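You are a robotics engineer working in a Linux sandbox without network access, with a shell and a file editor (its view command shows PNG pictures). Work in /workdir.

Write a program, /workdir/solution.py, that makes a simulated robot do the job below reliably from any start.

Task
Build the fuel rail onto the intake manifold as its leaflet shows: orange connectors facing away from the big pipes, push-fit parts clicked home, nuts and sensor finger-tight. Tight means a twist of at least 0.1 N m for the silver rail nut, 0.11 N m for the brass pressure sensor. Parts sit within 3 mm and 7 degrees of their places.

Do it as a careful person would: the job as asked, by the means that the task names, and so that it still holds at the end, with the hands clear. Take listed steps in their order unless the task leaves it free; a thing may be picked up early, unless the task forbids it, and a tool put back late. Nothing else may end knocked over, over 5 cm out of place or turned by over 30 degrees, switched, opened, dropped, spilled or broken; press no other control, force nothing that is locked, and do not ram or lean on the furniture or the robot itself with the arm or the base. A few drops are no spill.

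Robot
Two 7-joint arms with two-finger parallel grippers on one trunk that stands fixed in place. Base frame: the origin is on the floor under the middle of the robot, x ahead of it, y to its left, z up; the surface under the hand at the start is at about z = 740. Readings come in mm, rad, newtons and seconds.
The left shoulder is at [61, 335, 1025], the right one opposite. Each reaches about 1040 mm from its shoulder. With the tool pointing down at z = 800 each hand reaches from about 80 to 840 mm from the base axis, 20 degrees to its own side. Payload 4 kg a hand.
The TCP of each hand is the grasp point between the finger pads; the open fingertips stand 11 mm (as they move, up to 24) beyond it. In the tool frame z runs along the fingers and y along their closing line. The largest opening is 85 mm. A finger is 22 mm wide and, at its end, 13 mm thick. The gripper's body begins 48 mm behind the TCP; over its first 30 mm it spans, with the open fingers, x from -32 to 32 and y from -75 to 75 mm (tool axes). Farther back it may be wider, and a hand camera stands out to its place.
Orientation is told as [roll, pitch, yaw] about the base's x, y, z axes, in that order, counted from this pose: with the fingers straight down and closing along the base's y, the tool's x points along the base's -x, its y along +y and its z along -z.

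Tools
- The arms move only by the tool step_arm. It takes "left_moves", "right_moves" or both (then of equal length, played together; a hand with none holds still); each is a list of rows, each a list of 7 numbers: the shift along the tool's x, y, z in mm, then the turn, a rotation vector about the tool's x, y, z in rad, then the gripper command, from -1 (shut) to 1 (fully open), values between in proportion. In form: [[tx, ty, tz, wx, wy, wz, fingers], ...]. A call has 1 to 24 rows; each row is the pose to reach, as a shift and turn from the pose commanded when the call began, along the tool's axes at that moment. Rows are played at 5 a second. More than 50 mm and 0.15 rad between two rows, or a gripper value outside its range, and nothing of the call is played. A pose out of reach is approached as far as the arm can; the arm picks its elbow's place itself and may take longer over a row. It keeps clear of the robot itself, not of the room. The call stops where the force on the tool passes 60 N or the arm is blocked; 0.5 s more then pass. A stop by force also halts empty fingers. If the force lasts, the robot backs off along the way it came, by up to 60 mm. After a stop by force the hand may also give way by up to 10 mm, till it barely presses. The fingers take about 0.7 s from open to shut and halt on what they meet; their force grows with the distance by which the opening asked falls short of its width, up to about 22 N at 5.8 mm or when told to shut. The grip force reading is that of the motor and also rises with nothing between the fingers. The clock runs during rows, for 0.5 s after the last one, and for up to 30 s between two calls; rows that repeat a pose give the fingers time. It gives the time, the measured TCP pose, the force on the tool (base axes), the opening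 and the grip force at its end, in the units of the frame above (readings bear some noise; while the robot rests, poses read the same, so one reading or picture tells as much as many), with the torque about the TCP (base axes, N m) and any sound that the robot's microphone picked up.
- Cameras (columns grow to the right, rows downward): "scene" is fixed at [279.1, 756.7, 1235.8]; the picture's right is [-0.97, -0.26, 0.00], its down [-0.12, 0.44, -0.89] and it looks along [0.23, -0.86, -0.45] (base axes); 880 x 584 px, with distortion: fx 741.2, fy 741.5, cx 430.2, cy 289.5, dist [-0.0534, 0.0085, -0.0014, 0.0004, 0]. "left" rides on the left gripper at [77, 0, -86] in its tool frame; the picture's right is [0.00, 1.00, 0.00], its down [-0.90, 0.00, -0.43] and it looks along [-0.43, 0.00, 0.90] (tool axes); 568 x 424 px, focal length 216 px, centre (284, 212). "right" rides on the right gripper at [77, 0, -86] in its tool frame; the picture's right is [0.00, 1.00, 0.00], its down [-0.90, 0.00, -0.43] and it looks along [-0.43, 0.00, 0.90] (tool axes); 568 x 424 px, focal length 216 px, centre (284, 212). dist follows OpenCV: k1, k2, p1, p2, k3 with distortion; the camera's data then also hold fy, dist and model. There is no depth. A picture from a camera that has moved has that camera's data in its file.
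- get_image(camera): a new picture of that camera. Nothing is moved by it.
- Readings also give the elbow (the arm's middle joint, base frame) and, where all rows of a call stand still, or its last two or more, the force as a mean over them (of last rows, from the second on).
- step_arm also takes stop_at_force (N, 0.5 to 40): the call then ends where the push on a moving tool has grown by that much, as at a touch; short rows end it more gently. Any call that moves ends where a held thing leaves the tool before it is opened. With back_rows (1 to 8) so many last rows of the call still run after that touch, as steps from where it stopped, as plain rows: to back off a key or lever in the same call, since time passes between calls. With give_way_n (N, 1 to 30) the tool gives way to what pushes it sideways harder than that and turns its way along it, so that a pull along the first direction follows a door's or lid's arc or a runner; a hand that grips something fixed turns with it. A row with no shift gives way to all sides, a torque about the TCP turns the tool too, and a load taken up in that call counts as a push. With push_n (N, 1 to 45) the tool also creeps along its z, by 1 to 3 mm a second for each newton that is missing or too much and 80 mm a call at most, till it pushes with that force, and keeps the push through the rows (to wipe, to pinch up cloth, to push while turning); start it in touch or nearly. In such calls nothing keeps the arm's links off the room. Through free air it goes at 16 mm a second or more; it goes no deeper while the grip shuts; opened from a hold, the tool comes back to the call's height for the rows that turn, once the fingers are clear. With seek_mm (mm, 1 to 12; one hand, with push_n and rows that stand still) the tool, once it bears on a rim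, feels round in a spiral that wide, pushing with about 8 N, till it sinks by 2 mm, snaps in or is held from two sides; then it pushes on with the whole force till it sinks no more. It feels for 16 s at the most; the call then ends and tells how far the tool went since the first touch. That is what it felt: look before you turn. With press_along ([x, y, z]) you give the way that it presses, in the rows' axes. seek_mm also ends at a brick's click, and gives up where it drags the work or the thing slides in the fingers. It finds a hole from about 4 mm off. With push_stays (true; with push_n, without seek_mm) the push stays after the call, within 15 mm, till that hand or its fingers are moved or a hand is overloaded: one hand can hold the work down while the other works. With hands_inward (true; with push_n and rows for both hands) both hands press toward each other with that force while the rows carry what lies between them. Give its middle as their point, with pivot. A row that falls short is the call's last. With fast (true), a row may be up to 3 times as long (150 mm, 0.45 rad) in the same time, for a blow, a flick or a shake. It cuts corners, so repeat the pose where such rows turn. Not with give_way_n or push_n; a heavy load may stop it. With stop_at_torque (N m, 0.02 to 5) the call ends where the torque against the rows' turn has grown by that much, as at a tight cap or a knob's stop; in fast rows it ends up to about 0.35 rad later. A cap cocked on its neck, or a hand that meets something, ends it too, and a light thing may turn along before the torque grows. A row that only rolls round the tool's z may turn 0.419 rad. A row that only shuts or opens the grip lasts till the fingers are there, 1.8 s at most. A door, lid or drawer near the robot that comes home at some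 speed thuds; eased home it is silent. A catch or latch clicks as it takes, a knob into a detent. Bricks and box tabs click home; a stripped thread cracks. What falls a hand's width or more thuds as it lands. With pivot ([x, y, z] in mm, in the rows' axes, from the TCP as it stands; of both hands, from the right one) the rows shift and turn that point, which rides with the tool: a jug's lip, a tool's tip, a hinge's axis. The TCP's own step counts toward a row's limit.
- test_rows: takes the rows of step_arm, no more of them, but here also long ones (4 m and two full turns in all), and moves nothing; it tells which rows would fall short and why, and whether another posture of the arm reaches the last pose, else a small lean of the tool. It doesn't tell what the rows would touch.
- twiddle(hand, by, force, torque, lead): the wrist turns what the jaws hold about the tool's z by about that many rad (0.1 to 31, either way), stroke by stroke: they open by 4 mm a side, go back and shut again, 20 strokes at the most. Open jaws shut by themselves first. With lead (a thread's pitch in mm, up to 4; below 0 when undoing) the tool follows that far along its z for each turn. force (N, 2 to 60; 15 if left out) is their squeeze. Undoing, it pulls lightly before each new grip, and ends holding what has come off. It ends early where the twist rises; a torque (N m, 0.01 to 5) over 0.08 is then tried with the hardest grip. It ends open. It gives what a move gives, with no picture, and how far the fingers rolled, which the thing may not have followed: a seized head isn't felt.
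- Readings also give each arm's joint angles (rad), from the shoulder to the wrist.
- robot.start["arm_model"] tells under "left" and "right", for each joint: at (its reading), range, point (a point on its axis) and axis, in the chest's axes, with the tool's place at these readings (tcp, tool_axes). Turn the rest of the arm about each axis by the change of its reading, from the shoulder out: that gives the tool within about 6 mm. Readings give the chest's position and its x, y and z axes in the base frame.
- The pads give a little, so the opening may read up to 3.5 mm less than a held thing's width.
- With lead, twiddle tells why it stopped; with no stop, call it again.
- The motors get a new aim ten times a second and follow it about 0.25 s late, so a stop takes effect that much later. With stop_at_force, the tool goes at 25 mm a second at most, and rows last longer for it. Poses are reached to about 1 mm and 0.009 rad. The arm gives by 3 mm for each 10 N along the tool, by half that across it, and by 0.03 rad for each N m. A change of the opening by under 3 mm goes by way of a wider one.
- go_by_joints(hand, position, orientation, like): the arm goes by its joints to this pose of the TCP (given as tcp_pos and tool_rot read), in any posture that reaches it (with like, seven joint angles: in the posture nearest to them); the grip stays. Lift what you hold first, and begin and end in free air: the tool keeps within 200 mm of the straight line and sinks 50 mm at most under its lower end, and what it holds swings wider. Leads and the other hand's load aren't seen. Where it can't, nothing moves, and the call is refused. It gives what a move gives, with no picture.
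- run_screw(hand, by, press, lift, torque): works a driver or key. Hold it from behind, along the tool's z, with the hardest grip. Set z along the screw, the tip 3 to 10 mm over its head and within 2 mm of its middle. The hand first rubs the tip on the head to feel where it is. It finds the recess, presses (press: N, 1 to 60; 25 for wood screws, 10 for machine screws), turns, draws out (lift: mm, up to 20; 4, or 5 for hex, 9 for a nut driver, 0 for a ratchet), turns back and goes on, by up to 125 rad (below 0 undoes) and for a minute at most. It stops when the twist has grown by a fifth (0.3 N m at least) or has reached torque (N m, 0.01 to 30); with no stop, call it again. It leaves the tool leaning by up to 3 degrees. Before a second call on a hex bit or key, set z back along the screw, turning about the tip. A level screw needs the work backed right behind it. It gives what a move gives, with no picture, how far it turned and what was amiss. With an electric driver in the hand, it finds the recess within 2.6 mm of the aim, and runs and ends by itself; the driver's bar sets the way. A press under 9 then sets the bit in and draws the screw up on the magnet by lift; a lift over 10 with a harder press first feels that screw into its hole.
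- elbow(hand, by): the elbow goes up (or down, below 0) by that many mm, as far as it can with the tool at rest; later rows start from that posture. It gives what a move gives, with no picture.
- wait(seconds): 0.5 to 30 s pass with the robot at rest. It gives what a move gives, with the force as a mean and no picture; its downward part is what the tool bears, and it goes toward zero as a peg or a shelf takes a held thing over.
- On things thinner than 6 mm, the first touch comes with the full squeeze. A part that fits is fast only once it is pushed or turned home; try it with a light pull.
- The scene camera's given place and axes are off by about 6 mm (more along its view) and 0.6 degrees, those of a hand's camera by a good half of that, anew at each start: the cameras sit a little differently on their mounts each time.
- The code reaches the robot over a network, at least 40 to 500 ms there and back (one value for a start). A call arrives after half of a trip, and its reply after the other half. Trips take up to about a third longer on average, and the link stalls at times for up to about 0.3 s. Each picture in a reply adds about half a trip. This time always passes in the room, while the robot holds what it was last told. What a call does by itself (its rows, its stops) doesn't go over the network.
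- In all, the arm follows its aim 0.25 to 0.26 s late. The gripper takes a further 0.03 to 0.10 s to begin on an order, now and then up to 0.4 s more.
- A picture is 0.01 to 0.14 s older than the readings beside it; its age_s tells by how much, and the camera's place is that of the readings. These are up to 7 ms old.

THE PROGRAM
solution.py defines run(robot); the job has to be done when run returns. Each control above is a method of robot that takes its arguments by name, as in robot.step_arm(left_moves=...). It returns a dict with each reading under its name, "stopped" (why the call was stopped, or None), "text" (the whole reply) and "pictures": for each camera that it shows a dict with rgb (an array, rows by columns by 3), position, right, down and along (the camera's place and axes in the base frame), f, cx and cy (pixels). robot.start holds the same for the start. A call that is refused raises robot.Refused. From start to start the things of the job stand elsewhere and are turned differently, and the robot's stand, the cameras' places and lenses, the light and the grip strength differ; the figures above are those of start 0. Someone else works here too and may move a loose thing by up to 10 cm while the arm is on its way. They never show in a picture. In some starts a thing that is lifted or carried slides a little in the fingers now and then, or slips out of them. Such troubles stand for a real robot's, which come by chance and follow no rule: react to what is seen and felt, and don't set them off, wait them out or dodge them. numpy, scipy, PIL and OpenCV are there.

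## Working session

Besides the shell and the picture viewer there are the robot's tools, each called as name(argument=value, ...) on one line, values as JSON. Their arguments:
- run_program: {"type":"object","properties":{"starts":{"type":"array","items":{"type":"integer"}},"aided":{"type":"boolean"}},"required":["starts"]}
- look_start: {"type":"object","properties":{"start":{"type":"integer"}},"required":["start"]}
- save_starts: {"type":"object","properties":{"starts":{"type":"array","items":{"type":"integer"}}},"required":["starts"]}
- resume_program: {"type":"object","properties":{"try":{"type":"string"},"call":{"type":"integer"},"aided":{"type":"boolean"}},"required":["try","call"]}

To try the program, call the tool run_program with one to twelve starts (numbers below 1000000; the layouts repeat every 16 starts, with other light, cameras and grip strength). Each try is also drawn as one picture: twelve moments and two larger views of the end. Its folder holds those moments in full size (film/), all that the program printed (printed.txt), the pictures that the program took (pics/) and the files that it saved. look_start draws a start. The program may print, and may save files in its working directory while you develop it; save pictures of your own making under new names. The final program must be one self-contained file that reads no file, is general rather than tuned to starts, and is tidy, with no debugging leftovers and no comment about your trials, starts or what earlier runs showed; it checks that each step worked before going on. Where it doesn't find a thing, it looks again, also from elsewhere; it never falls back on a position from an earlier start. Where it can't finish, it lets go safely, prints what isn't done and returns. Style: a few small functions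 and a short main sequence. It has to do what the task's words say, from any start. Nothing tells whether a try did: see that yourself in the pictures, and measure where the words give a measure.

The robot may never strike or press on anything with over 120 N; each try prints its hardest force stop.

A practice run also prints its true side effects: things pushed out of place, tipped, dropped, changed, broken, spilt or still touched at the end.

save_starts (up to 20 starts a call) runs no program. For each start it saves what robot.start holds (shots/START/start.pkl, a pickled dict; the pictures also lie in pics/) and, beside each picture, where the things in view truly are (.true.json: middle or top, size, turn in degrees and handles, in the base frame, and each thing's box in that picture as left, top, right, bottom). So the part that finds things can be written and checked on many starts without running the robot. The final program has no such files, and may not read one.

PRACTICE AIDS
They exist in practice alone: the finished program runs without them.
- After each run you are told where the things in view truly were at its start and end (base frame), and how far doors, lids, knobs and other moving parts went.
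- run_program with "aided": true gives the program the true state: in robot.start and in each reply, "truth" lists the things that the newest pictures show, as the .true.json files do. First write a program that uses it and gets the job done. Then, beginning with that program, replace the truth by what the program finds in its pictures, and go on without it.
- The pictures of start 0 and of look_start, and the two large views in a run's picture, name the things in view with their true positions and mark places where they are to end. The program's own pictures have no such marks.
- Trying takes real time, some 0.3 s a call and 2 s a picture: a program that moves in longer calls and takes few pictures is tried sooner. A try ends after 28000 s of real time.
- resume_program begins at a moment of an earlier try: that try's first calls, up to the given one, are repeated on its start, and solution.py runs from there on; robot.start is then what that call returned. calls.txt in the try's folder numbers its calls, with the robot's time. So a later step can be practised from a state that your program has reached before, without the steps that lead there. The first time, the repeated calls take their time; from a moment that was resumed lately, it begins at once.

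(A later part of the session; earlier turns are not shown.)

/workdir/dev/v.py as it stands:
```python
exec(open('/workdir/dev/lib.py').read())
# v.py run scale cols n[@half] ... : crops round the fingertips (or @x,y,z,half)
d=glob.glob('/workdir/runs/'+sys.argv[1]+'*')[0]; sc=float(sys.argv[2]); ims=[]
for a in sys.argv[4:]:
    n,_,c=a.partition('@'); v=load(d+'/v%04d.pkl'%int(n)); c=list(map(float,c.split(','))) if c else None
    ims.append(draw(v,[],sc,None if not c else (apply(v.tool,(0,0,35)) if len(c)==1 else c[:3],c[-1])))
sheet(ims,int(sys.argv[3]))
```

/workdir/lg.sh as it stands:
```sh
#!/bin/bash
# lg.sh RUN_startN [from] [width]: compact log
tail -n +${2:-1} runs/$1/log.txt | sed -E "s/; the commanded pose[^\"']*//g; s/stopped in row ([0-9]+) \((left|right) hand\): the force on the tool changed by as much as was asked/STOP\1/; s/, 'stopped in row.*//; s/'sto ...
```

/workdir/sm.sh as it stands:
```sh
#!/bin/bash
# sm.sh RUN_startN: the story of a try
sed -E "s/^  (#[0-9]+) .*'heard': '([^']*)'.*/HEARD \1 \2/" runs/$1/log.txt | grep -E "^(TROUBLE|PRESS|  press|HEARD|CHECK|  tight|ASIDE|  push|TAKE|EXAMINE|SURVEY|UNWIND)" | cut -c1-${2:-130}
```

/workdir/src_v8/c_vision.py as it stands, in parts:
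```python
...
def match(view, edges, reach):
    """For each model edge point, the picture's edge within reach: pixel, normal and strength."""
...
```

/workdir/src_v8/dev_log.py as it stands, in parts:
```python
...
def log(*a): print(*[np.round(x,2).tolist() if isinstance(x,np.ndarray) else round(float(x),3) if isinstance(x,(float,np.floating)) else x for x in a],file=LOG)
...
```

```bash
cd /workdir; grep -n "#20[0-9] \|#21[0-9] \|#22[0-9] \|#23[0-9] " runs/028_start88/log.txt | cut -c1-200; cat dev/lib.py
```

```text
288:  #200 r 364.5 [525.5 -88.9 802.1] h2.84 l0.24,-0.08 w 17.5 F [-0.4, -0.1, 0.6] Mz -0.01 
289:  #201 r 365.4 [523.5 -89.8 800.6] h2.85 l0.25,-0.07 w 17.5 F [-1.1, 0.6, -0.6] Mz -0.04 
290:  #202 r 367.1 [523.5 -88.9 798.7] h2.85 l0.25,-0.07 w 17.5 F [0.2, -0.1, 0.3] Mz -0.01 {'stopped': "stopped in row 5 (right hand): the force on the tool changed by as much as was asked; the comma
292:  #203 r 368.0 [523.4 -88.9 802.2] h2.85 l0.25,-0.07 w 17.5 F [0.4, 0.2, 0.1] Mz 0.0 
293:  #204 r 370.1 [524.1 -89.6 831.2] h2.85 l0.25,-0.07 w 17.5 F [0.5, 0.3, -0.6] Mz -0.06 
294:  #205 r 375.5 [369.2 138.2 910.6] h2.08  w 0.1 F [-2.6, 0.3, 0.3] Mz 0.01 {'stopped': 'stopped in row 22 (right hand): the held thing left the tool; the commanded pose is now the measured one', '
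296:  #206 r 376.8 [372.0 136.4 910.4] h2.07  w 8.1 F [-0.4, -1.0, 0.0] Mz 0.0 
297:  #207 r 378.9 [372.9 136.7 946.6] h2.08  w 8.1 F [0.1, -0.5, -0.6] Mz -0.01 
298:  #208 r 380.6 [372.9 136.7 946.1] h2.07  w 84.8 F [0.7, -1.1, 0.0] Mz -0.03 
299:  #209 r 385.0 [257.6 -16.3 905.0] h-0.00  w 84.8 F [0.0, 0.6, -0.1] Mz 0.01 
300:  #210 look r
301:  #211 r 386.9 [393.8 -15.3 906.6] h-0.00  w 84.8 F [0.8, -0.1, -0.7] Mz 0.01 
302:  #212 look r
303:  #213 r 389.0 [533.3 -7.8 903.9] h-0.00  w 84.8 F [-0.1, -1.0, 0.2] Mz -0.02 
304:  #214 look r
305:  #215 r 391.1 [490.8 -166.3 906.0] h0.00  w 84.8 F [0.4, -1.1, -0.3] Mz 0.01 
306:  #216 look r
307:  #217 r 393.0 [379.6 -167.1 905.9] h0.00  w 84.8 F [0.2, 0.8, 0.8] Mz 0.01 
308:  #218 look r
309:  #219 r 394.9 [252.9 -165.1 904.8] h0.00  w 84.8 F [0.2, 0.6, 0.1] Mz 0.02 
310:  #220 look r
311:  #221 l 396.6 [380.5 491.6 1061.0] h-0.00  w 85.1 F [0.4, -0.6, -0.2] Mz 0.01 
312:  #222 r 399.3 [378.6 -490.4 1061.0] h-0.00  w 84.8 F [0.3, 0.0, -0.7] Mz -0.02 
313:  #223 l 402.3 [254.2 136.2 902.6] h-0.00  w 85.1 F [1.0, -0.5, 0.2] Mz 0.02 
314:  #224 look l
315:  #225 l 404.4 [389.4 137.2 906.4] h-0.00  w 85.1 F [-0.3, 0.0, -0.5] Mz 0.01 
316:  #226 look l
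317:  #227 l 406.5 [531.5 157.0 905.8] h-0.00  w 85.1 F [0.3, 0.4, 0.7] Mz -0.03 
318:  #228 look l
319:  #229 l 408.7 [510.7 325.9 904.1] h-0.00  w 85.1 F [-0.2, -0.4, -0.3] Mz -0.01 
320:  #230 look l
321:  #231 l 410.6 [379.5 325.7 903.6] h-0.00  w 85.1 F [0.0, -0.1, 0.0] Mz -0.01 
322:  #232 look l
323:  #233 l 412.6 [254.0 317.2 904.7] h-0.00  w 85.1 F [-0.5, -0.4, 0.0] Mz 0.0 
324:  #234 look l
355:  #235 l 447.8 [455.5 73.1 828.8] h-2.30  w 85.1 F [-0.8, 0.7, -0.1] Mz -0.03 
356:  #236 look l
357:  #237 l 449.9 [366.4 152.4 819.1] h-2.30  w 85.1 F [1.1, -0.2, 1.4] Mz 0.01 
358:  #238 look l
359:  #239 l 451.6 [391.4 89.7 818.8] h-2.30  w 85.1 F [1.5, -0.7, -0.8] Mz -0.01 
import sys,glob,re,pickle,json,time,os
os.environ['OMP_NUM_THREADS']='1'
SRC=sorted(f for f in glob.glob('/workdir/src/[a-y]_*.py'))
for f in SRC: exec(compile(open(f).read(),f,'exec'))
def log(*a): print(*[np.round(x,2).tolist() if isinstance(x,np.ndarray) else round(float(x),3) if isinstance(x,(float,np.floating)) else x for x in a])
def pstr(T): return '[%.1f %.1f %.1f] tilt %.1f yaw %.1f'%(*T[:3,3],np.degrees(tilt(T)),np.degrees(np.arctan2(T[1,0],T[0,0])))
def load(f,mount=None):
    d=pickle.load(open(f,'rb')); v=View(d['pic'],d['mount'] if mount is None else mount,placed(hand_model(d['w']),d['pose'])); v.name=f[-9:-4]; v.tool=d['pose']; v.side=d['side']; v.w=d['w']; return v
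def survey(s):
    d=glob.glob('/workdir/runs/009_start%d'%s)+glob.glob('/workdir/runs/010_start%d'%s); d=d[0]
    fs=sorted(glob.glob(d+'/v*.pkl')); M={}
    for f in fs:
        p=pickle.load(open(f,'rb')); M[p['side']]=p['mount']
    vs=[load(f,M[pickle.load(open(f,'rb'))['side']]) for f in fs]
    l=[x for x in open(d+'/log.txt') if x.startswith('mount')][-1]
    b=list(map(float,re.findall(r'\[([^\]]*)\] tilt',l)[0].split()))
    return vs,frame(b)
def truth(s):
    seen={}
    for c in ['scene','left','right']:
        for t in json.load(open(f'/workdir/shots/{s}/pics/000_{c}.true.json'))['things']: seen[(t['name'],tuple(t['centre']))]=t
    return list(seen.values())
def draw(v,items,sc=2,box=None):
    im=cv2.resize(np.ascontiguousarray(v.rgb[:,:,::-1]),None,fx=sc,fy=sc,interpolation=cv2.INTER_CUBIC)
    for pieces in items:
        e=np.vstack([outline(p,v.eye) for p in pieces])[:,:3]; e=e[~hidden(e,v.eye,pieces)]
        for u in (v.project(e)+.5)*sc-.5:
            if abs(u).max()<5000: cv2.circle(im,tuple((u*16).round().astype(int)),10,(255,0,255),-1,cv2.LINE_AA,4)
    if box is not None:
        c,r=box; c=(v.project(np.array(c,float))*sc).astype(int); r=int(r*sc)
        im=cv2.getRectSubPix(im,(2*r,2*r),(float(c[0]),float(c[1])))
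    cv2.putText(im,getattr(v,'name',''),(3,12),0,0.45,(0,255,255),1)
    return im
def sheet(ims,cols,name='s'):
    H=max(i.shape[0] for i in ims);W=max(i.shape[1] for i in ims)
    ims=[np.pad(i,((0,H-i.shape[0]),(0,W-i.shape[1]),(0,0))) for i in ims]
    while len(ims)%cols: ims.append(ims[0]*0)
    cv2.imwrite('/workdir/pics/'+name+'.png',np.vstack([np.hstack(ims[i:i+cols]) for i in range(0,len(ims),cols)]))
```

```bash
cd /workdir; python3 dev/v.py 028_start88 2.5 4 210@393,64,776,90 212@393,64,776,90 224@393,64,776,90 226@393,64,776,90 228@393,64,776,90 236@393,64,776,90 238@393,64,776,90 240@393,64,776,90; sed -n 255,296p runs/028_start88/log.txt | cut -c1-200; grep CALIB runs/028_start88/log.txt
```

```text
  peck [0, 0] 6.294 [0.02, -0.2]
  #176 r 337.8 [524.4 -91.8 799.7] h2.85 l0.25,-0.08 w 17.5 F [1.1, 0.1, 0.8] Mz 0.05 
  #177 r 338.7 [521.9 -89.9 798.6] h2.84 l0.25,-0.07 w 17.5 F [-0.7, -0.1, -0.3] Mz 0.0 
  #178 r 340.1 [523.6 -89.8 797.9] h2.84 l0.25,-0.07 w 17.5 F [0.6, -0.5, -0.1] Mz 0.04 {'stopped': "stopped in row 4 (right hand): the force on the tool changed by as much as was asked; the commanded
  peck [-2.23, 1.34] 7.194 [-1.11, 1.69]
  #179 r 341.1 [523.4 -89.8 801.3] h2.84 l0.25,-0.07 w 17.5 F [0.4, 0.4, -0.1] Mz 0.02 
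  #180 r 342.0 [521.1 -92.5 800.6] h2.85 l0.25,-0.08 w 17.5 F [-0.1, 0.5, -0.6] Mz -0.01 
  #181 r 343.3 [521.4 -92.9 798.7] h2.85 l0.25,-0.08 w 17.5 F [0.2, 0.6, 0.3] Mz 0.02 {'stopped': "stopped in row 3 (right hand): the force on the tool changed by as much as was asked; the commanded p
  peck [-2.57, -0.41] 7.994 [-3.18, -1.2]
  #182 r 344.2 [521.5 -92.0 802.0] h2.85 l0.25,-0.08 w 17.5 F [-0.4, -0.5, 0.4] Mz 0.01 
  #183 r 345.2 [522.5 -93.6 800.6] h2.84 l0.25,-0.07 w 17.5 F [-0.1, -0.5, 0.7] Mz 0.03 
  #184 r 346.9 [523.1 -92.5 797.1] h2.84 l0.25,-0.07 w 17.5 F [0.0, 0.6, 0.2] Mz 0.0 {'stopped': "stopped in row 5 (right hand): the force on the tool changed by as much as was asked; the commanded po
  peck [-1.71, -1.96] 6.394 [-1.61, -1.01]
  #185 r 347.8 [523.0 -92.4 800.4] h2.84 l0.25,-0.07 w 17.5 F [-0.8, -0.3, -0.5] Mz -0.03 
  #186 r 348.7 [524.3 -94.1 798.8] h2.84 l0.25,-0.08 w 17.5 F [0.6, 0.2, -0.3] Mz 0.0 
  #187 r 350.2 [524.3 -93.6 797.9] h2.84 l0.25,-0.08 w 17.5 F [-0.6, 0.7, 0.0] Mz 0.05 {'stopped': "stopped in row 4 (right hand): the force on the tool changed by as much as was asked; the commanded 
  peck [-0.05, -2.6] 7.194 [-0.52, -1.73]
  #188 r 351.1 [523.8 -94.5 800.8] h2.84 l0.25,-0.08 w 17.5 F [0.4, 0.7, -0.5] Mz -0.01 
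  #189 r 352.0 [526.9 -95.3 800.0] h2.85 l0.25,-0.08 w 17.5 F [-0.5, -0.6, 0.8] Mz 0.03 
  #190 r 353.4 [526.2 -94.6 798.5] h2.85 l0.25,-0.08 w 17.5 F [-0.3, 0.2, 0.8] Mz 0.0 {'stopped': "stopped in row 3 (right hand): the force on the tool changed by as much as was asked; the commanded p
  peck [1.64, -2.02] 7.794 [1.62, -2.9]
  #191 r 354.3 [526.4 -94.7 802.0] h2.85 l0.25,-0.08 w 17.5 F [-0.5, 0.1, 0.8] Mz -0.03 
  #192 r 355.3 [527.6 -92.3 800.6] h2.84 l0.25,-0.07 w 17.5 F [0.2, -0.3, -0.2] Mz -0.03 
  #193 r 356.6 [527.7 -92.4 798.6] h2.84 l0.25,-0.07 w 17.5 F [0.0, -0.3, 0.8] Mz 0.0 {'stopped': "stopped in row 3 (right hand): the force on the tool changed by as much as was asked; the commanded p
  peck [2.55, -0.5] 7.894 [3.0, -0.88]
  #194 r 357.6 [528.4 -93.0 802.2] h2.84 l0.25,-0.07 w 17.5 F [-0.3, -0.8, -0.2] Mz -0.02 
  #195 r 358.6 [526.8 -90.3 801.0] h2.85 l0.25,-0.08 w 17.5 F [-0.5, -0.4, -0.2] Mz 0.03 
  #196 r 360.1 [526.7 -90.5 798.6] h2.85 l0.25,-0.08 w 17.5 F [0.3, 0.5, 1.3] Mz -0.04 {'stopped': "stopped in row 4 (right hand): the force on the tool changed by as much as was asked; the commanded 
  peck [2.27, 1.26] 7.894 [2.13, 1.23]
  #197 r 361.0 [526.3 -90.4 802.0] h2.85 l0.25,-0.08 w 17.5 F [0.4, -1.0, -0.4] Mz 0.0 
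  #198 r 361.9 [524.8 -88.4 800.7] h2.84 l0.25,-0.08 w 17.5 F [-0.4, 0.0, -0.4] Mz -0.05 
  #199 r 363.6 [525.8 -89.1 798.5] h2.84 l0.25,-0.08 w 17.5 F [-0.2, 0.3, 0.3] Mz 0.01 {'stopped': "stopped in row 5 (right hand): the force on the tool changed by as much as was asked; the commanded 
  peck [0.93, 2.43] 7.794 [1.23, 2.63]
  #200 r 364.5 [525.5 -88.9 802.1] h2.84 l0.24,-0.08 w 17.5 F [-0.4, -0.1, 0.6] Mz -0.01 
  #201 r 365.4 [523.5 -89.8 800.6] h2.85 l0.25,-0.07 w 17.5 F [-1.1, 0.6, -0.6] Mz -0.04 
  #202 r 367.1 [523.5 -88.9 798.7] h2.85 l0.25,-0.07 w 17.5 F [0.2, -0.1, 0.3] Mz -0.01 {'stopped': "stopped in row 5 (right hand): the force on the tool changed by as much as was asked; the commanded
  peck [-0.85, 2.46] 7.994 [-1.2, 2.62]
  #203 r 368.0 [523.4 -88.9 802.2] h2.85 l0.25,-0.07 w 17.5 F [0.4, 0.2, 0.1] Mz 0.0 
  #204 r 370.1 [524.1 -89.6 831.2] h2.85 l0.25,-0.07 w 17.5 F [0.5, 0.3, -0.6] Mz -0.06 
  #205 r 375.5 [369.2 138.2 910.6] h2.08  w 0.1 F [-2.6, 0.3, 0.3] Mz 0.01 {'stopped': 'stopped in row 22 (right hand): the held thing left the tool; the commanded pose is now the measured one', 'hear
TROUBLE the right hand did not get through: stopped in row 22 (right hand): the held thing left the tool; the commanded pose is now the measured one
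  #206 r 376.8 [372.0 136.4 910.4] h2.07  w 8.1 F [-0.4, -1.0, 0.0] Mz 0.0 
CALIBRATED [-1.85, -0.75, -0.74] [385.2 99.8 739.8] tilt 0.0 yaw 0.1 0.87
CALIBRATED [-2.99, -3.1, -1.15] [385.1 100.1 739.7] tilt 0.0 yaw 0.0 0.99
```

View /workdir/pics/s.png

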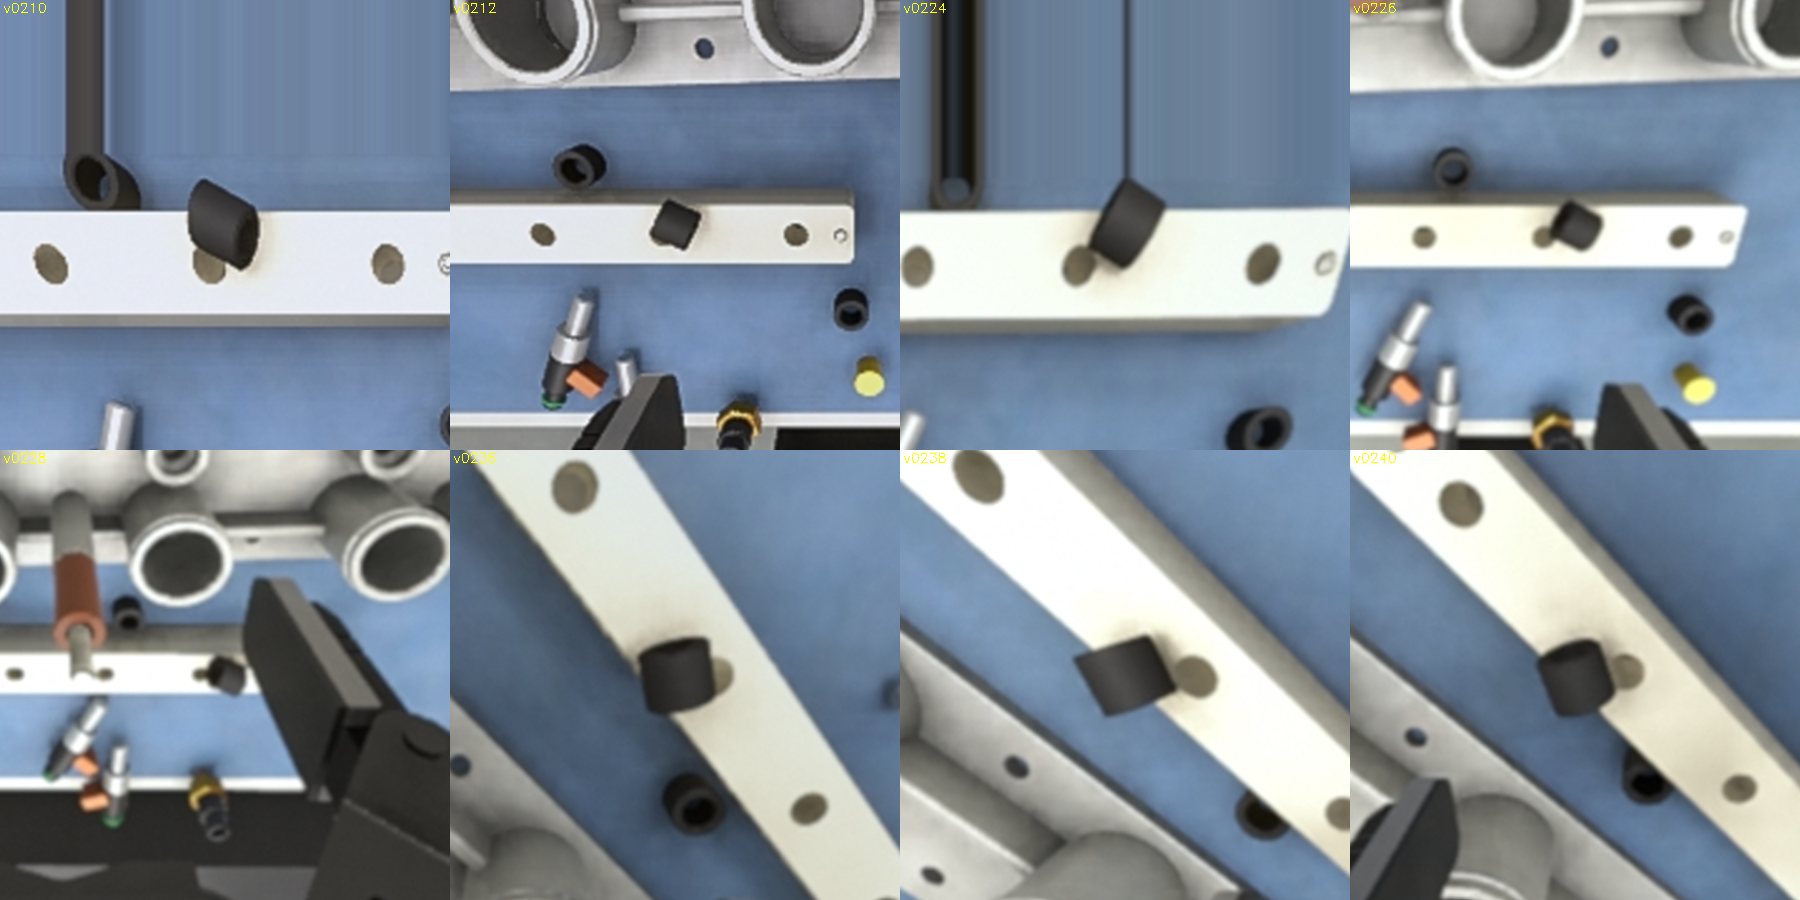

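```bash
cd /workdir; n=$(grep -n "TAKE grommet right" runs/028_start88/log.txt | head -1 | cut -d: -f1); ./lg.sh 028_start88 $n 200 | head -130 | grep -v "^ #1[0-9][0-9] r.*STOP" | awk 'NR<25 || /peck|inhand|manifold|look/'
```

```text
TAKE grommet right 18 lean 14.977 15.065 T 0.0 [521.5 -90.5 759.9] tilt 0.1 yaw 16.6
 #113 r 254.3 [275.3 277.3 817.2] h1.60 l0.00,-0.26 w 25.7 
 #114 r 256.9 [275.0 278.2 779.1] h1.60 l0.00,-0.26 w 25.7 
 #115 r 258.4 [275.2 278.2 771.0] h1.60 l0.01,-0.26 w 25.7 Mz 0.03 
 #116 r 259.7 [274.8 278.2 770.7] h1.60 l0.01,-0.26 w 17.7 Mz -0.03 
 #117 r 261.8 [274.6 278.0 800.9] h1.60 l0.01,-0.26 w 17.7 
 #118 r 264.8 [345.0 276.9 813.8] h1.59 w 18.0 
 #119 r 270.4 [525.3 -90.9 910.5] h2.84 l0.08,-0.03 w 18.0 Mz -0.03 
 #120 r 272.9 [524.3 -92.5 804.6] h2.84 l0.26,-0.07 w 18.0 
 #121 look r
 inhand [0.0,0.02,-1.63] [0.0,-1.48,-0.0] 0.593
 manifold [-0.05,0.39,0.07] -1.322 0.751
 #122 r 274.4 [524.4 -92.5 798.8] h2.84 l0.26,-0.07 w 18.0 
 peck [0,0] 3.444 [-0.19,0.21]
 #124 r 277.4 [524.9 -90.9 797.3] h2.85 l0.25,-0.08 w 18.0 
 #125 r 278.3 [524.8 -90.9 797.3] h2.85 l0.25,-0.08 w 18.0 F [-1.3,-1.3,2.1] 
 peck [0,0] 6.244 [0.02,0.75]
 #127 r 280.6 [524.5 -91.2 800.1] h2.84 l0.24,-0.08 w 18.0 
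 #128 r 281.7 [524.5 -91.3 799.1] h2.84 l0.25,-0.07 w 18.0 
 peck [0.56,0.7] 6.444 [0.46,0.15]
 #130 r 284.1 [524.8 -91.3 799.7] h2.84 l0.25,-0.07 w 18.0 
 #131 r 285.0 [524.6 -91.6 799.8] h2.84 l0.25,-0.08 w 18.0 
 peck [-0.7,0.56] 6.144 [-0.56,0.61]
 #133 r 287.4 [524.1 -91.2 800.1] h2.85 l0.25,-0.08 w 18.0 
 peck [-0.56,-0.7] 3.244 [-0.39,-0.68]
 peck [0.7,-0.56] 6.244 [-0.25,-0.66]
 #141 look r
 inhand [0.05,0.05,-1.5] [-0.02,-1.67,-0.01] 0.608
 manifold [0.22,-0.18,-0.01] 0.642 0.756
 peck [0,0] 6.339 [-0.08,-0.39]
 peck [0,0] 6.939 [0.7,0.51]
 peck [-0.22,1.69] 7.239 [0.04,1.41]
 peck [-1.45,0.88] 6.839 [-1.75,0.92]
 peck [-1.59,-0.59] 3.339 [-1.45,-0.66]
 peck [-0.53,-1.61] 3.139 [-0.94,-0.95]
 peck [0.93,-1.42] 5.539 [-1.01,-0.66]
 peck [1.69,-0.16] 7.839 [2.48,-0.68]
 peck [1.18,1.22] 7.639 [0.28,1.19]
 #170 look r
 inhand [0.03,0.03,-1.7] [0.0,-1.21,-0.0] 0.518
 manifold [-0.11,0.19,-0.01] 0.399 0.77
 peck [0,0] 4.894 [-0.18,-0.29]
 peck [0,0] 6.294 [0.02,-0.2]
 peck [-2.23,1.34] 7.194 [-1.11,1.69]
 peck [-2.57,-0.41] 7.994 [-3.18,-1.2]
 peck [-1.71,-1.96] 6.394 [-1.61,-1.01]
 peck [-0.05,-2.6] 7.194 [-0.52,-1.73]
 peck [1.64,-2.02] 7.794 [1.62,-2.9]
 peck [2.55,-0.5] 7.894 [3.0,-0.88]
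 peck [2.27,1.26] 7.894 [2.13,1.23]
 peck [0.93,2.43] 7.794 [1.23,2.63]
 peck [-0.85,2.46] 7.994 [-1.2,2.62]
```

```bash
cd /workdir; sed -n "$(grep -n '#120 r' runs/028_start88/log.txt | cut -d: -f1),+32p" runs/028_start88/log.txt | cut -c1-130; python3 dev/v.py 028_start88 4 3 121@60 141@60 170@60
```

```text
  #120 r 272.9 [524.3 -92.5 804.6] h2.84 l0.26,-0.07 w 18.0 F [1.1, 0.2, 0.2] Mz 0.02 
  #121 look r
  inhand [0.0, 0.02, -1.63] [0.0, -1.48, -0.0] 0.593
  manifold [-0.05, 0.39, 0.07] -1.322 0.751
  #122 r 274.4 [524.4 -92.5 798.8] h2.84 l0.26,-0.07 w 18.0 F [-0.7, 0.7, 0.4] Mz 0.01 
  #123 r 276.4 [524.5 -91.6 794.3] h2.85 l0.25,-0.08 w 18.0 F [0.3, 0.0, 0.7] Mz 0.03 {'stopped': "stopped in row 6 (right hand): 
  peck [0, 0] 3.444 [-0.19, 0.21]
  #124 r 277.4 [524.9 -90.9 797.3] h2.85 l0.25,-0.08 w 18.0 F [-1.1, -1.3, 1.2] Mz 0.01 
  #125 r 278.3 [524.8 -90.9 797.3] h2.85 l0.25,-0.08 w 18.0 F [-1.3, -1.3, 2.1] Mz 0.0 
  #126 r 279.7 [524.7 -91.1 797.1] h2.84 l0.25,-0.08 w 18.0 F [0.2, -1.1, 0.7] Mz 0.0 {'stopped': "stopped in row 3 (right hand): 
  peck [0, 0] 6.244 [0.02, 0.75]
  #127 r 280.6 [524.5 -91.2 800.1] h2.84 l0.24,-0.08 w 18.0 F [0.3, -0.5, -0.2] Mz 0.02 
  #128 r 281.7 [524.5 -91.3 799.1] h2.84 l0.25,-0.07 w 18.0 F [-0.1, -0.6, -0.3] Mz -0.02 
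  #129 r 283.2 [525.0 -91.3 797.3] h2.84 l0.25,-0.07 w 18.0 F [0.1, 0.3, -0.7] Mz -0.02 {'stopped': "stopped in row 4 (right hand)
  peck [0.56, 0.7] 6.444 [0.46, 0.15]
  #130 r 284.1 [524.8 -91.3 799.7] h2.84 l0.25,-0.07 w 18.0 F [-0.8, 1.1, -0.1] Mz 0.01 
  #131 r 285.0 [524.6 -91.6 799.8] h2.84 l0.25,-0.08 w 18.0 F [-0.4, -0.5, 0.0] Mz -0.01 
  #132 r 286.5 [524.1 -91.2 797.0] h2.84 l0.25,-0.08 w 18.0 F [-0.8, -0.4, 0.4] Mz -0.02 {'stopped': "stopped in row 4 (right hand
  peck [-0.7, 0.56] 6.144 [-0.56, 0.61]
  #133 r 287.4 [524.1 -91.2 800.1] h2.85 l0.25,-0.08 w 18.0 F [0.0, -0.1, -0.3] Mz 0.01 
  #134 r 288.4 [523.6 -92.0 798.8] h2.84 l0.25,-0.08 w 18.0 F [-0.5, 0.2, 1.2] Mz 0.0 
  #135 r 290.4 [524.3 -92.5 794.1] h2.84 l0.25,-0.08 w 18.0 F [-0.4, 0.3, 0.3] Mz 0.0 {'stopped': "stopped in row 7 (right hand): 
  peck [-0.56, -0.7] 3.244 [-0.39, -0.68]
  #136 r 291.3 [524.3 -92.7 797.5] h2.84 l0.25,-0.08 w 18.0 F [0.0, 0.4, -0.1] Mz 0.02 
  #137 r 292.2 [524.4 -92.6 797.1] h2.85 l0.25,-0.08 w 18.0 F [-1.2, 0.0, 2.7] Mz 0.02 
  #138 r 293.6 [524.4 -92.5 797.1] h2.84 l0.25,-0.08 w 18.0 F [-0.7, 0.2, -0.2] Mz 0.0 {'stopped': "stopped in row 3 (right hand):
  peck [0.7, -0.56] 6.244 [-0.25, -0.66]
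  #139 r 294.5 [524.9 -91.8 799.4] h2.85 l0.24,-0.07 w 18.0 F [-0.2, 1.2, 0.3] Mz 0.01 
  #140 r 297.0 [524.6 -90.4 805.9] h2.85 l0.25,-0.07 w 18.0 F [0.6, -0.4, -0.1] Mz 0.01 
  #141 look r
  inhand [0.05, 0.05, -1.5] [-0.02, -1.67, -0.01] 0.608
  manifold [0.22, -0.18, -0.01] 0.642 0.756
  #142 r 298.4 [525.8 -90.8 799.5] h2.85 l0.26,-0.07 w 18.0 F [0.1, -0.2, 0.0] Mz -0.02 
```

View /workdir/pics/s.png

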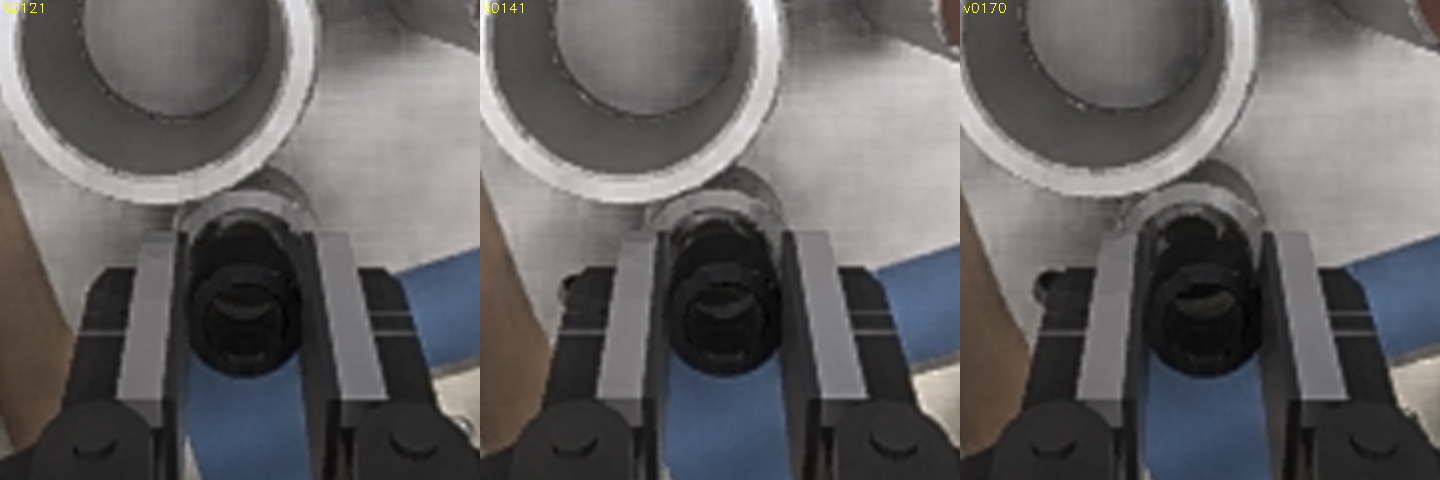

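```bash
cd /workdir; cat > dev/pecks.py <<'E'
import glob,re,collections,numpy as np,sys
H=collections.defaultdict(list)
for f in sorted(glob.glob('runs/02[5-9]*/log.txt')+glob.glob('runs/03*/log.txt')):
    kind=None; seq=[]
    for l in open(f):
        if l.startswith('TAKE'):
            if kind and seq and isseat: H[kind].append((f[5:-8],lean,seq))
            t=l.split(); kind=t[1]; lean=float(t[6]); seq=[]; isseat=False
        if l.startswith('  manifold'): isseat=True
        m=re.match(r'  peck \[.*?\] (\S+)',l)
        if m: seq.append(round(float(m[1]),1))
    if kind and seq and isseat: H[kind].append((f[5:-8],lean,seq))
for k,v in H.items():
    last=np.array([s[-1] for _,_,s in v]); other=np.array([x for _,_,s in v for x in s[:-1]])
    print(k,len(v),'last',np.percentile(last,[0,5,50,95,100]).round(1),'n other',len(other),np.sort(other)[:40] if len(other) else '')
    for n,lean,s in v:
        if len(s)>4: print('    ',n,round(lean),s)
E
python3 dev/pecks.py
```

```text
spacer 78 last [-1.2 -0.9 -0.2  0.7  2.3] n other 44 [ 7.5  7.8  9.  11.2 11.6 11.9 12.1 13.3 13.5 17.1 17.4 18.  18.1 19.8
 19.9 20.4 23.8 24.7 26.8 28.4 29.6 29.9 34.9 35.  35.1 36.  37.6 37.8
 41.6 45.3 46.6 51.5 58.7 58.7 58.8 59.2 59.2 59.3 59.3 59.4]
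     027_start65 0 [45.3, 34.9, 11.6, 9.0, 0.7]
     028_start68 0 [46.6, 41.6, 26.8, 23.8, 19.9, 13.5, 37.6, 35.0, 29.6, 2.3]
     028_start77 0 [35.1, 28.4, 18.0, 18.1, 1.8]
grommet 153 last [-0.9 -0.4  0.4  2.2  8. ] n other 159 [3.  3.1 3.1 3.1 3.1 3.1 3.2 3.2 3.3 3.3 3.4 3.6 4.1 4.1 4.1 4.1 4.1 4.2
 4.2 4.2 4.6 4.6 4.6 4.6 4.6 4.7 4.7 4.8 4.8 4.8 4.9 4.9 4.9 4.9 4.9 5.
 5.  5.  5.  5.1]
     025_start37 0 [7.1, 6.4, 6.8, 6.8, 1.0]
     026_start50 0 [6.5, 6.4, 6.9, 6.2, 0.7]
     026_start56 15 [6.0, 5.7, 6.5, 6.1, 6.5, 2.2]
     026_start59 0 [4.8, 4.8, 5.5, 6.5, 4.9, -0.0]
     026_start60 0 [4.1, 5.5, 4.1, 7.2, 7.9, 9.0, 6.2, 7.6, 4.1, 5.0, 8.1, 9.2, 10.0, 9.1, 10.2, 7.3, 4.1, 7.3, 9.6, 8.9, 9.7, 10.5, 10.2, 10.1, 9.9, 9.8, 0.5]
     027_start61 0 [5.5, 5.6, 5.9, 5.7, 5.6, 5.4, 5.9, 0.4]
     027_start61 0 [4.1, 4.9, 5.1, 5.5, 4.8, 0.1]
     027_start66 15 [5.7, 3.1, 4.6, 6.0, 5.8, 6.2, 3.1, 3.1, 4.6, 6.2, 3.2, 3.3, 6.9, 7.6, 7.4, 3.1, 2.9]
     028_start68 0 [6.6, 6.1, 7.2, 5.8, 6.1, 3.6, 6.0, 5.9, 7.7, 7.6, 6.5, 6.6, 0.6]
     028_start88 15 [3.4, 6.2, 6.4, 6.1, 3.2, 6.2, 6.3, 6.9, 7.2, 6.8, 3.3, 3.1, 5.5, 7.8, 7.6, 4.9, 6.3, 7.2, 8.0, 6.4, 7.2, 7.8, 7.9, 7.9, 7.8, 8.0]
injector 150 last [-1.4  0.1  1.6  4.9  9.6] n other 18 [17.6 17.9 18.9 19.6 20.  22.  22.5 23.  27.  27.3 27.3 27.5 27.5 27.5
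 27.6 27.6 27.7 27.8]
     027_start61 0 [27.5, 27.7, 27.8, 27.5, 27.5, 27.6, 27.3, 27.0, 27.6, 9.2]
rail 33 last [-0.8 -0.5  0.   1.2  2.2] n other 10 [ 5.4  7.8  7.9  8.9  9.4 12.5 14.2 14.5 19.1 21.3]
nut 67 last [ 3.1  6.7  7.6  8.6 10.5] n other 62 [13.7 13.7 13.8 13.9 13.9 14.2 14.2 14.3 14.3 14.4 14.4 14.5 14.5 14.5
 14.5 14.6 14.7 14.8 14.9 14.9 14.9 14.9 14.9 14.9 14.9 15.  15.  15.
 15.1 15.1 15.1 15.4 15.8 15.8 15.9 15.9 15.9 16.  16.  16.1]
     025_start37 0 [15.0, 15.0, 15.0, 14.3, 7.3]
     026_start49 0 [16.1, 15.8, 16.0, 15.9, 15.9, 16.1, 19.9, 20.1, 20.2, 20.1, 20.0, 19.8, 20.0, 19.9, 19.9, 19.5, 19.8, 19.9, 19.8, 20.0, 19.9, 18.8, 18.3, 19.6, 19.6, 19.9, 3.1]
     026_start49 0 [14.3, 14.9, 13.7, 14.5, 9.7]
     028_start67 0 [14.5, 16.0, 15.4, 14.9, 14.5, 15.8, 15.1, 14.7, 15.9, 7.2]
     028_start92 0 [13.9, 14.9, 16.1, 14.4, 7.6]
damper 35 last [-0.6  0.3  1.9  2.6  4.2] n other 58 [5.4 6.3 7.  7.1 7.2 7.5 7.5 7.7 7.9 8.  8.  8.1 8.1 8.1 8.1 8.1 8.2 8.2
 8.2 8.2 8.2 8.3 8.3 8.3 8.3 8.3 8.4 8.4 8.4 8.4 8.4 8.4 8.5 8.5 8.5 8.5
 8.5 8.5 8.5 8.5]
     027_start72 60 [8.5, 8.4, 8.7, 8.5, 8.7, 7.9, 8.4, 8.6, 8.6, 8.8, 8.5, 8.5, 8.0, 8.3, 8.2, 8.6, 8.4, 8.9, 8.7, 8.8, 7.5, 8.2, 6.3, 8.7, 8.6, 8.7, -0.3]
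     028_start73 60 [8.3, 8.1, 8.1, 8.3, 8.7, 8.1, 8.2, 8.2, 8.4, 8.5, 8.7, 8.4, 8.1, 8.3, 8.0, 8.3, 8.1, 8.7, 8.7, 8.5, 8.7, 8.5, 7.5, 7.7, 8.2, 8.5, -0.6]
sensor 33 last [0.6 1.3 4.5 5.3 6.2] n other 17 [7.  7.  7.1 7.3 7.4 7.5 7.5 7.7 7.9 8.2 8.6 8.6 8.6 9.3 9.3 9.4 9.5]
     026_start58 0 [7.3, 7.4, 8.6, 7.5, 7.0, 7.5, 1.6]
     028_start77 60 [8.2, 8.6, 9.3, 7.7, 9.3, 9.4, 4.1]
cap 66 last [0.4 1.5 2.3 5.1 7.8] n other 99 [ 8.2 11.3 12.7 12.8 13.  13.  13.1 13.2 13.4 13.4 13.4 13.4 13.7 13.9
 14.1 14.2 14.3 14.3 14.3 14.3 14.4 14.4 14.6 14.7 14.7 14.7 14.7 14.8
 14.8 14.8 14.9 14.9 15.  15.1 15.1 15.1 15.1 15.1 15.2 15.3]
     026_start50 14 [14.3, 14.7, 15.1, 15.3, 12.8, 1.5]
     026_start58 0 [14.9, 14.9, 15.6, 14.7, 3.1]
     026_start60 0 [12.7, 16.1, 16.0, 15.9, 16.1, 14.8, 16.1, 15.9, 16.0, 16.2, 16.3, 15.9, 2.4]
     027_start70 0 [17.6, 17.3, 17.7, 17.3, 17.2, 17.7, 17.3, 17.1, 17.3, 17.4, 17.6, 14.7, 15.1, 3.6]
     028_start68 45 [17.0, 17.1, 17.2, 14.8, 16.3, 17.1, 16.8, 16.9, 17.0, 15.2, 15.9, 16.6, 16.7, 17.2, 17.1, 16.8, 16.5, 14.3, 3.0]
     028_start81 45 [15.7, 16.4, 13.0, 15.7, 17.9, 15.5, 11.3, 3.7]
     028_start82 0 [14.7, 14.4, 15.3, 14.6, 2.7]
     028_start82 14 [17.2, 17.7, 17.6, 18.5, 16.5, 5.4]
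     028_start92 0 [15.3, 15.3, 13.2, 15.3, 15.4, 14.4, 15.7, 15.6, 2.0]
```

```bash
cd /workdir; ./sm.sh 028_start79 170 | tail -32; n=$(grep -n "TAKE rail" runs/028_start79/log.txt | head -1 | cut -d: -f1); ./lg.sh 028_start79 $n 200 | head -75
```

```text
EXAMINE injector [434.9 -84.9 744.1] tilt 0.0 yaw -89.9 -> [433.9 -85.7 745.1] tilt 0.7 yaw -72.5 0.607
TAKE injector right 17 lean 0.723 0.068 T 0.0 [522.0 -76.9 753.2] tilt 0.1 yaw -87.4
HEARD #358 snap
  push -0.117
CHECK injector 1 [-0.2 -0.6 0.3] tilt 0.5 yaw -0.4 0.528 -1
EXAMINE injector [320.7 275.2 747.6] tilt 88.9 yaw 43.8 -> [320.7 274.9 748.0] tilt 89.3 yaw 47.8 0.582
TAKE injector left 17 lean 29.276 60.0 T 0.0 [434.9 -84.9 756.1] tilt 0.0 yaw -89.9
EXAMINE injector [434.9 -84.9 744.1] tilt 0.0 yaw -89.9 -> [435.0 -86.3 745.3] tilt 0.7 yaw -72.6 0.582
TAKE injector left 17 lean 0.7 0.149 T 0.0 [517.7 19.4 753.4] tilt 0.1 yaw -87.3
HEARD #398 snap
  push -0.481
CHECK injector 1 [-0.1 -0.3 -0.1] tilt 0.0 yaw 0.0 0.598 -1
EXAMINE rail [705.8 -53.7 761.1] tilt 0.4 yaw 91.4 -> [705.9 -53.1 760.5] tilt 0.1 yaw 91.5 0.685
TAKE rail right 20 lean 21.631 21.761 T 0.0 [676.8 -29.1 761.1] tilt 0.0 yaw 90.1
EXAMINE rail [676.8 -29.1 761.1] tilt 0.0 yaw 90.1 -> [676.8 -28.6 760.6] tilt 0.1 yaw 90.2 0.671
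TAKE rail right 20 lean 22.952 23.036 T 0.2 [520.1 -29.2 840.5] tilt 0.1 yaw -87.3
HEARD #434 thud
TROUBLE the right hand did not get through: stopped in row 14 (right hand): the held thing left the tool; the commanded pose is now the measured one
SURVEY [519.8 -28.9 739.9] tilt 0.1 yaw -87.3 
TROUBLE no rail is in sight
SURVEY [519.7 -29.2 740.0] tilt 0.1 yaw -87.3 
TROUBLE no rail is in sight
SURVEY [519.8 -29.1 740.0] tilt 0.0 yaw -87.3 
TROUBLE no rail is in sight
SURVEY [519.7 -29.0 740.0] tilt 0.1 yaw -87.3 
TROUBLE no rail is in sight
SURVEY [519.8 -29.0 740.0] tilt 0.0 yaw -87.3 
TROUBLE no rail is in sight
SURVEY [519.7 -29.1 739.9] tilt 0.1 yaw -87.3 
TROUBLE no rail is in sight
SURVEY [519.7 -29.0 740.0] tilt 0.1 yaw -87.3 
TROUBLE no rail is in sight
TAKE rail right 20 lean 21.631 21.761 T 0.0 [676.8 -29.1 761.1] tilt 0.0 yaw 90.1
 #409 r 821.9 [684.4 -31.0 856.1] h2.35 w 27.6 
 #410 r 827.5 [695.9 -94.7 944.8] h0.00 l-0.14,-0.00 w 27.6 
 #411 r 829.5 [695.3 -92.7 840.4] h0.00 l-0.37,-0.00 w 27.6 
 #412 r 832.1 [695.4 -92.8 801.3] h0.00 l-0.38,-0.00 w 27.6 
 #413 r 833.5 [695.5 -93.1 793.0] h0.00 l-0.38,-0.00 w 27.6 
 #414 r 834.5 [696.4 -93.8 793.9] h-0.00 l-0.38,0.00 w 19.3 F [-0.9,-0.9,2.0] Mz -0.13 
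 #415 r 836.6 [697.0 -94.0 822.7] h-0.01 l-0.38,0.00 w 19.3 F [-0.2,-0.4,-4.6] 
 #416 r 840.0 [666.5 -70.4 805.0] h-0.02 l-0.38,0.01 w 19.3 F [-0.3,-0.3,-3.8] 
 #417 look r
 inhand [0.04,-0.15,0.23] [-0.24,0.45,-0.49] 0.622
 #418 r 841.1 [667.0 -69.3 798.5] h-0.03 l-0.37,0.00 w 19.3 F [-0.1,0.7,-3.8] 
 #419 r 842.5 [667.1 -69.3 794.4] h-0.03 l-0.37,0.00 w 19.3 F [0.9,0.4,-2.5] 
 peck [0,0] -0.287 [0.9,-0.16]
 #420 r 843.5 [666.7 -68.4 793.5] h-0.03 l-0.37,0.00 w 27.5 
 #421 r 845.8 [653.1 -69.1 826.6] h-0.03 l-0.37,0.00 w 28.2 
 #422 r 854.1 [633.8 -70.8 844.1] h2.22 w 28.2 Mz 0.04 
 #423 r 855.1 [632.8 -70.6 843.1] h2.35 w 27.7 
 #424 look r
 #425 r 857.3 [719.6 15.3 922.4] h2.35 l-0.17,-0.09 w 27.7 
 #426 look r
 #427 r 859.3 [655.6 -8.7 818.9] h2.35 w 28.0 
 #428 look r
EXAMINE rail [676.8 -29.1 761.1] tilt 0.0 yaw 90.1 -> [676.8 -28.6 760.6] tilt 0.1 yaw 90.2 0.671
TAKE rail right 20 lean 22.952 23.036 T 0.2 [520.1 -29.2 840.5] tilt 0.1 yaw -87.3
 #429 r 866.2 [660.8 -32.6 817.4] h1.58 l-0.40,-0.02 w 28.0 
 #430 r 868.4 [667.9 -32.3 781.4] h1.58 l-0.40,-0.02 w 27.7 Mz 0.05 
 #431 r 869.8 [671.5 -32.8 774.6] h1.58 l-0.40,-0.03 w 27.7 
 #432 r 871.0 [671.8 -32.2 775.0] h1.58 l-0.40,-0.03 w 19.1 
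 #433 r 873.0 [671.2 -33.4 804.7] h1.58 l-0.40,-0.03 w 19.1 F [0.8,0.4,-4.1] 
 #434 r 876.9 [667.3 -30.7 970.1] h1.50 l-0.04,-0.02 w 0.0 Mz 0.04 {'stopped in row 14 (right hand): the held thing left the tool','heard': 'thud'}
TROUBLE the right hand did not get through: stopped in row 14 (right hand): the held thing left the tool
 #435 r 877.9 [667.5 -31.1 970.3] h1.50 l-0.04,-0.02 w 8.0 Mz 0.03 
 #436 r 880.1 [666.1 -32.4 1005.6] h1.50 l-0.06,-0.03 w 8.0 
 #437 r 881.5 [666.0 -32.1 1005.9] h1.50 l-0.06,-0.03 w 85.4 
 #438 r 885.0 [305.9 -117.3 904.7] h0.00 w 85.4 
 #439 look r
 #440 r 886.6 [440.7 -113.6 903.7] h0.00 w 85.4 
 #441 look r
 #442 r 888.5 [578.6 -104.1 904.0] h0.00 w 85.4 
 #443 look r
 #444 r 890.3 [539.1 -266.3 905.1] h0.00 w 85.4 
 #445 look r
 #446 r 892.1 [430.6 -266.1 903.7] h0.00 w 85.4 
 #447 look r
 #448 r 893.8 [304.7 -265.1 903.7] h0.00 w 85.4 Mz 0.04 
 #449 look r
 #450 l 895.4 [377.5 488.3 1060.1] h0.00 w 85.1 
 #451 r 897.7 [381.0 -489.4 1059.2] h0.00 w 85.4 
 #452 l 900.9 [303.0 33.7 903.4] h0.00 w 85.1 
 #453 look l
 #454 l 902.7 [437.9 34.2 904.2] h0.00 w 85.1 Mz -0.03 
 #455 look l
 #456 l 904.6 [579.1 55.1 903.9] h0.00 w 85.1 Mz 0.03 
 #457 look l
 #458 l 906.6 [559.7 225.9 902.7] h0.00 w 85.1 Mz 0.03 
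 #459 look l
 #460 l 908.2 [426.3 224.0 903.2] h0.00 w 85.1 
 #461 look l
 #462 l 909.9 [305.7 215.3 905.1] h0.00 w 85.1 
 #463 look l
manifold agreement 0.69
rail agreement 0.235
 found damper 0.575
 found sensor 0.435
 found cap 0.814
 found cap 0.755
 found nut 0.768
 found nut 0.751
SURVEY [519.8 -28.9 739.9] tilt 0.1 yaw -87.3 
 damper [356.5 -233.7 739.4] tilt 0.0 yaw -52.9 
 sensor [375.4 -126.9 739.8] tilt 0.1 yaw -90.8 
 cap [459.7 -171.6 739.5] tilt 0.0 yaw 0.0 
 cap [493.8 -265.1 739.2] tilt 0.0 yaw -176.5 
 nut [351.2 -58.6 739.6] tilt 0.0 yaw -179.6 
```

```bash
cd /workdir; python3 dev/v.py 028_start79 1.6 2 443 457 445 459
```

```text
(no output)
```

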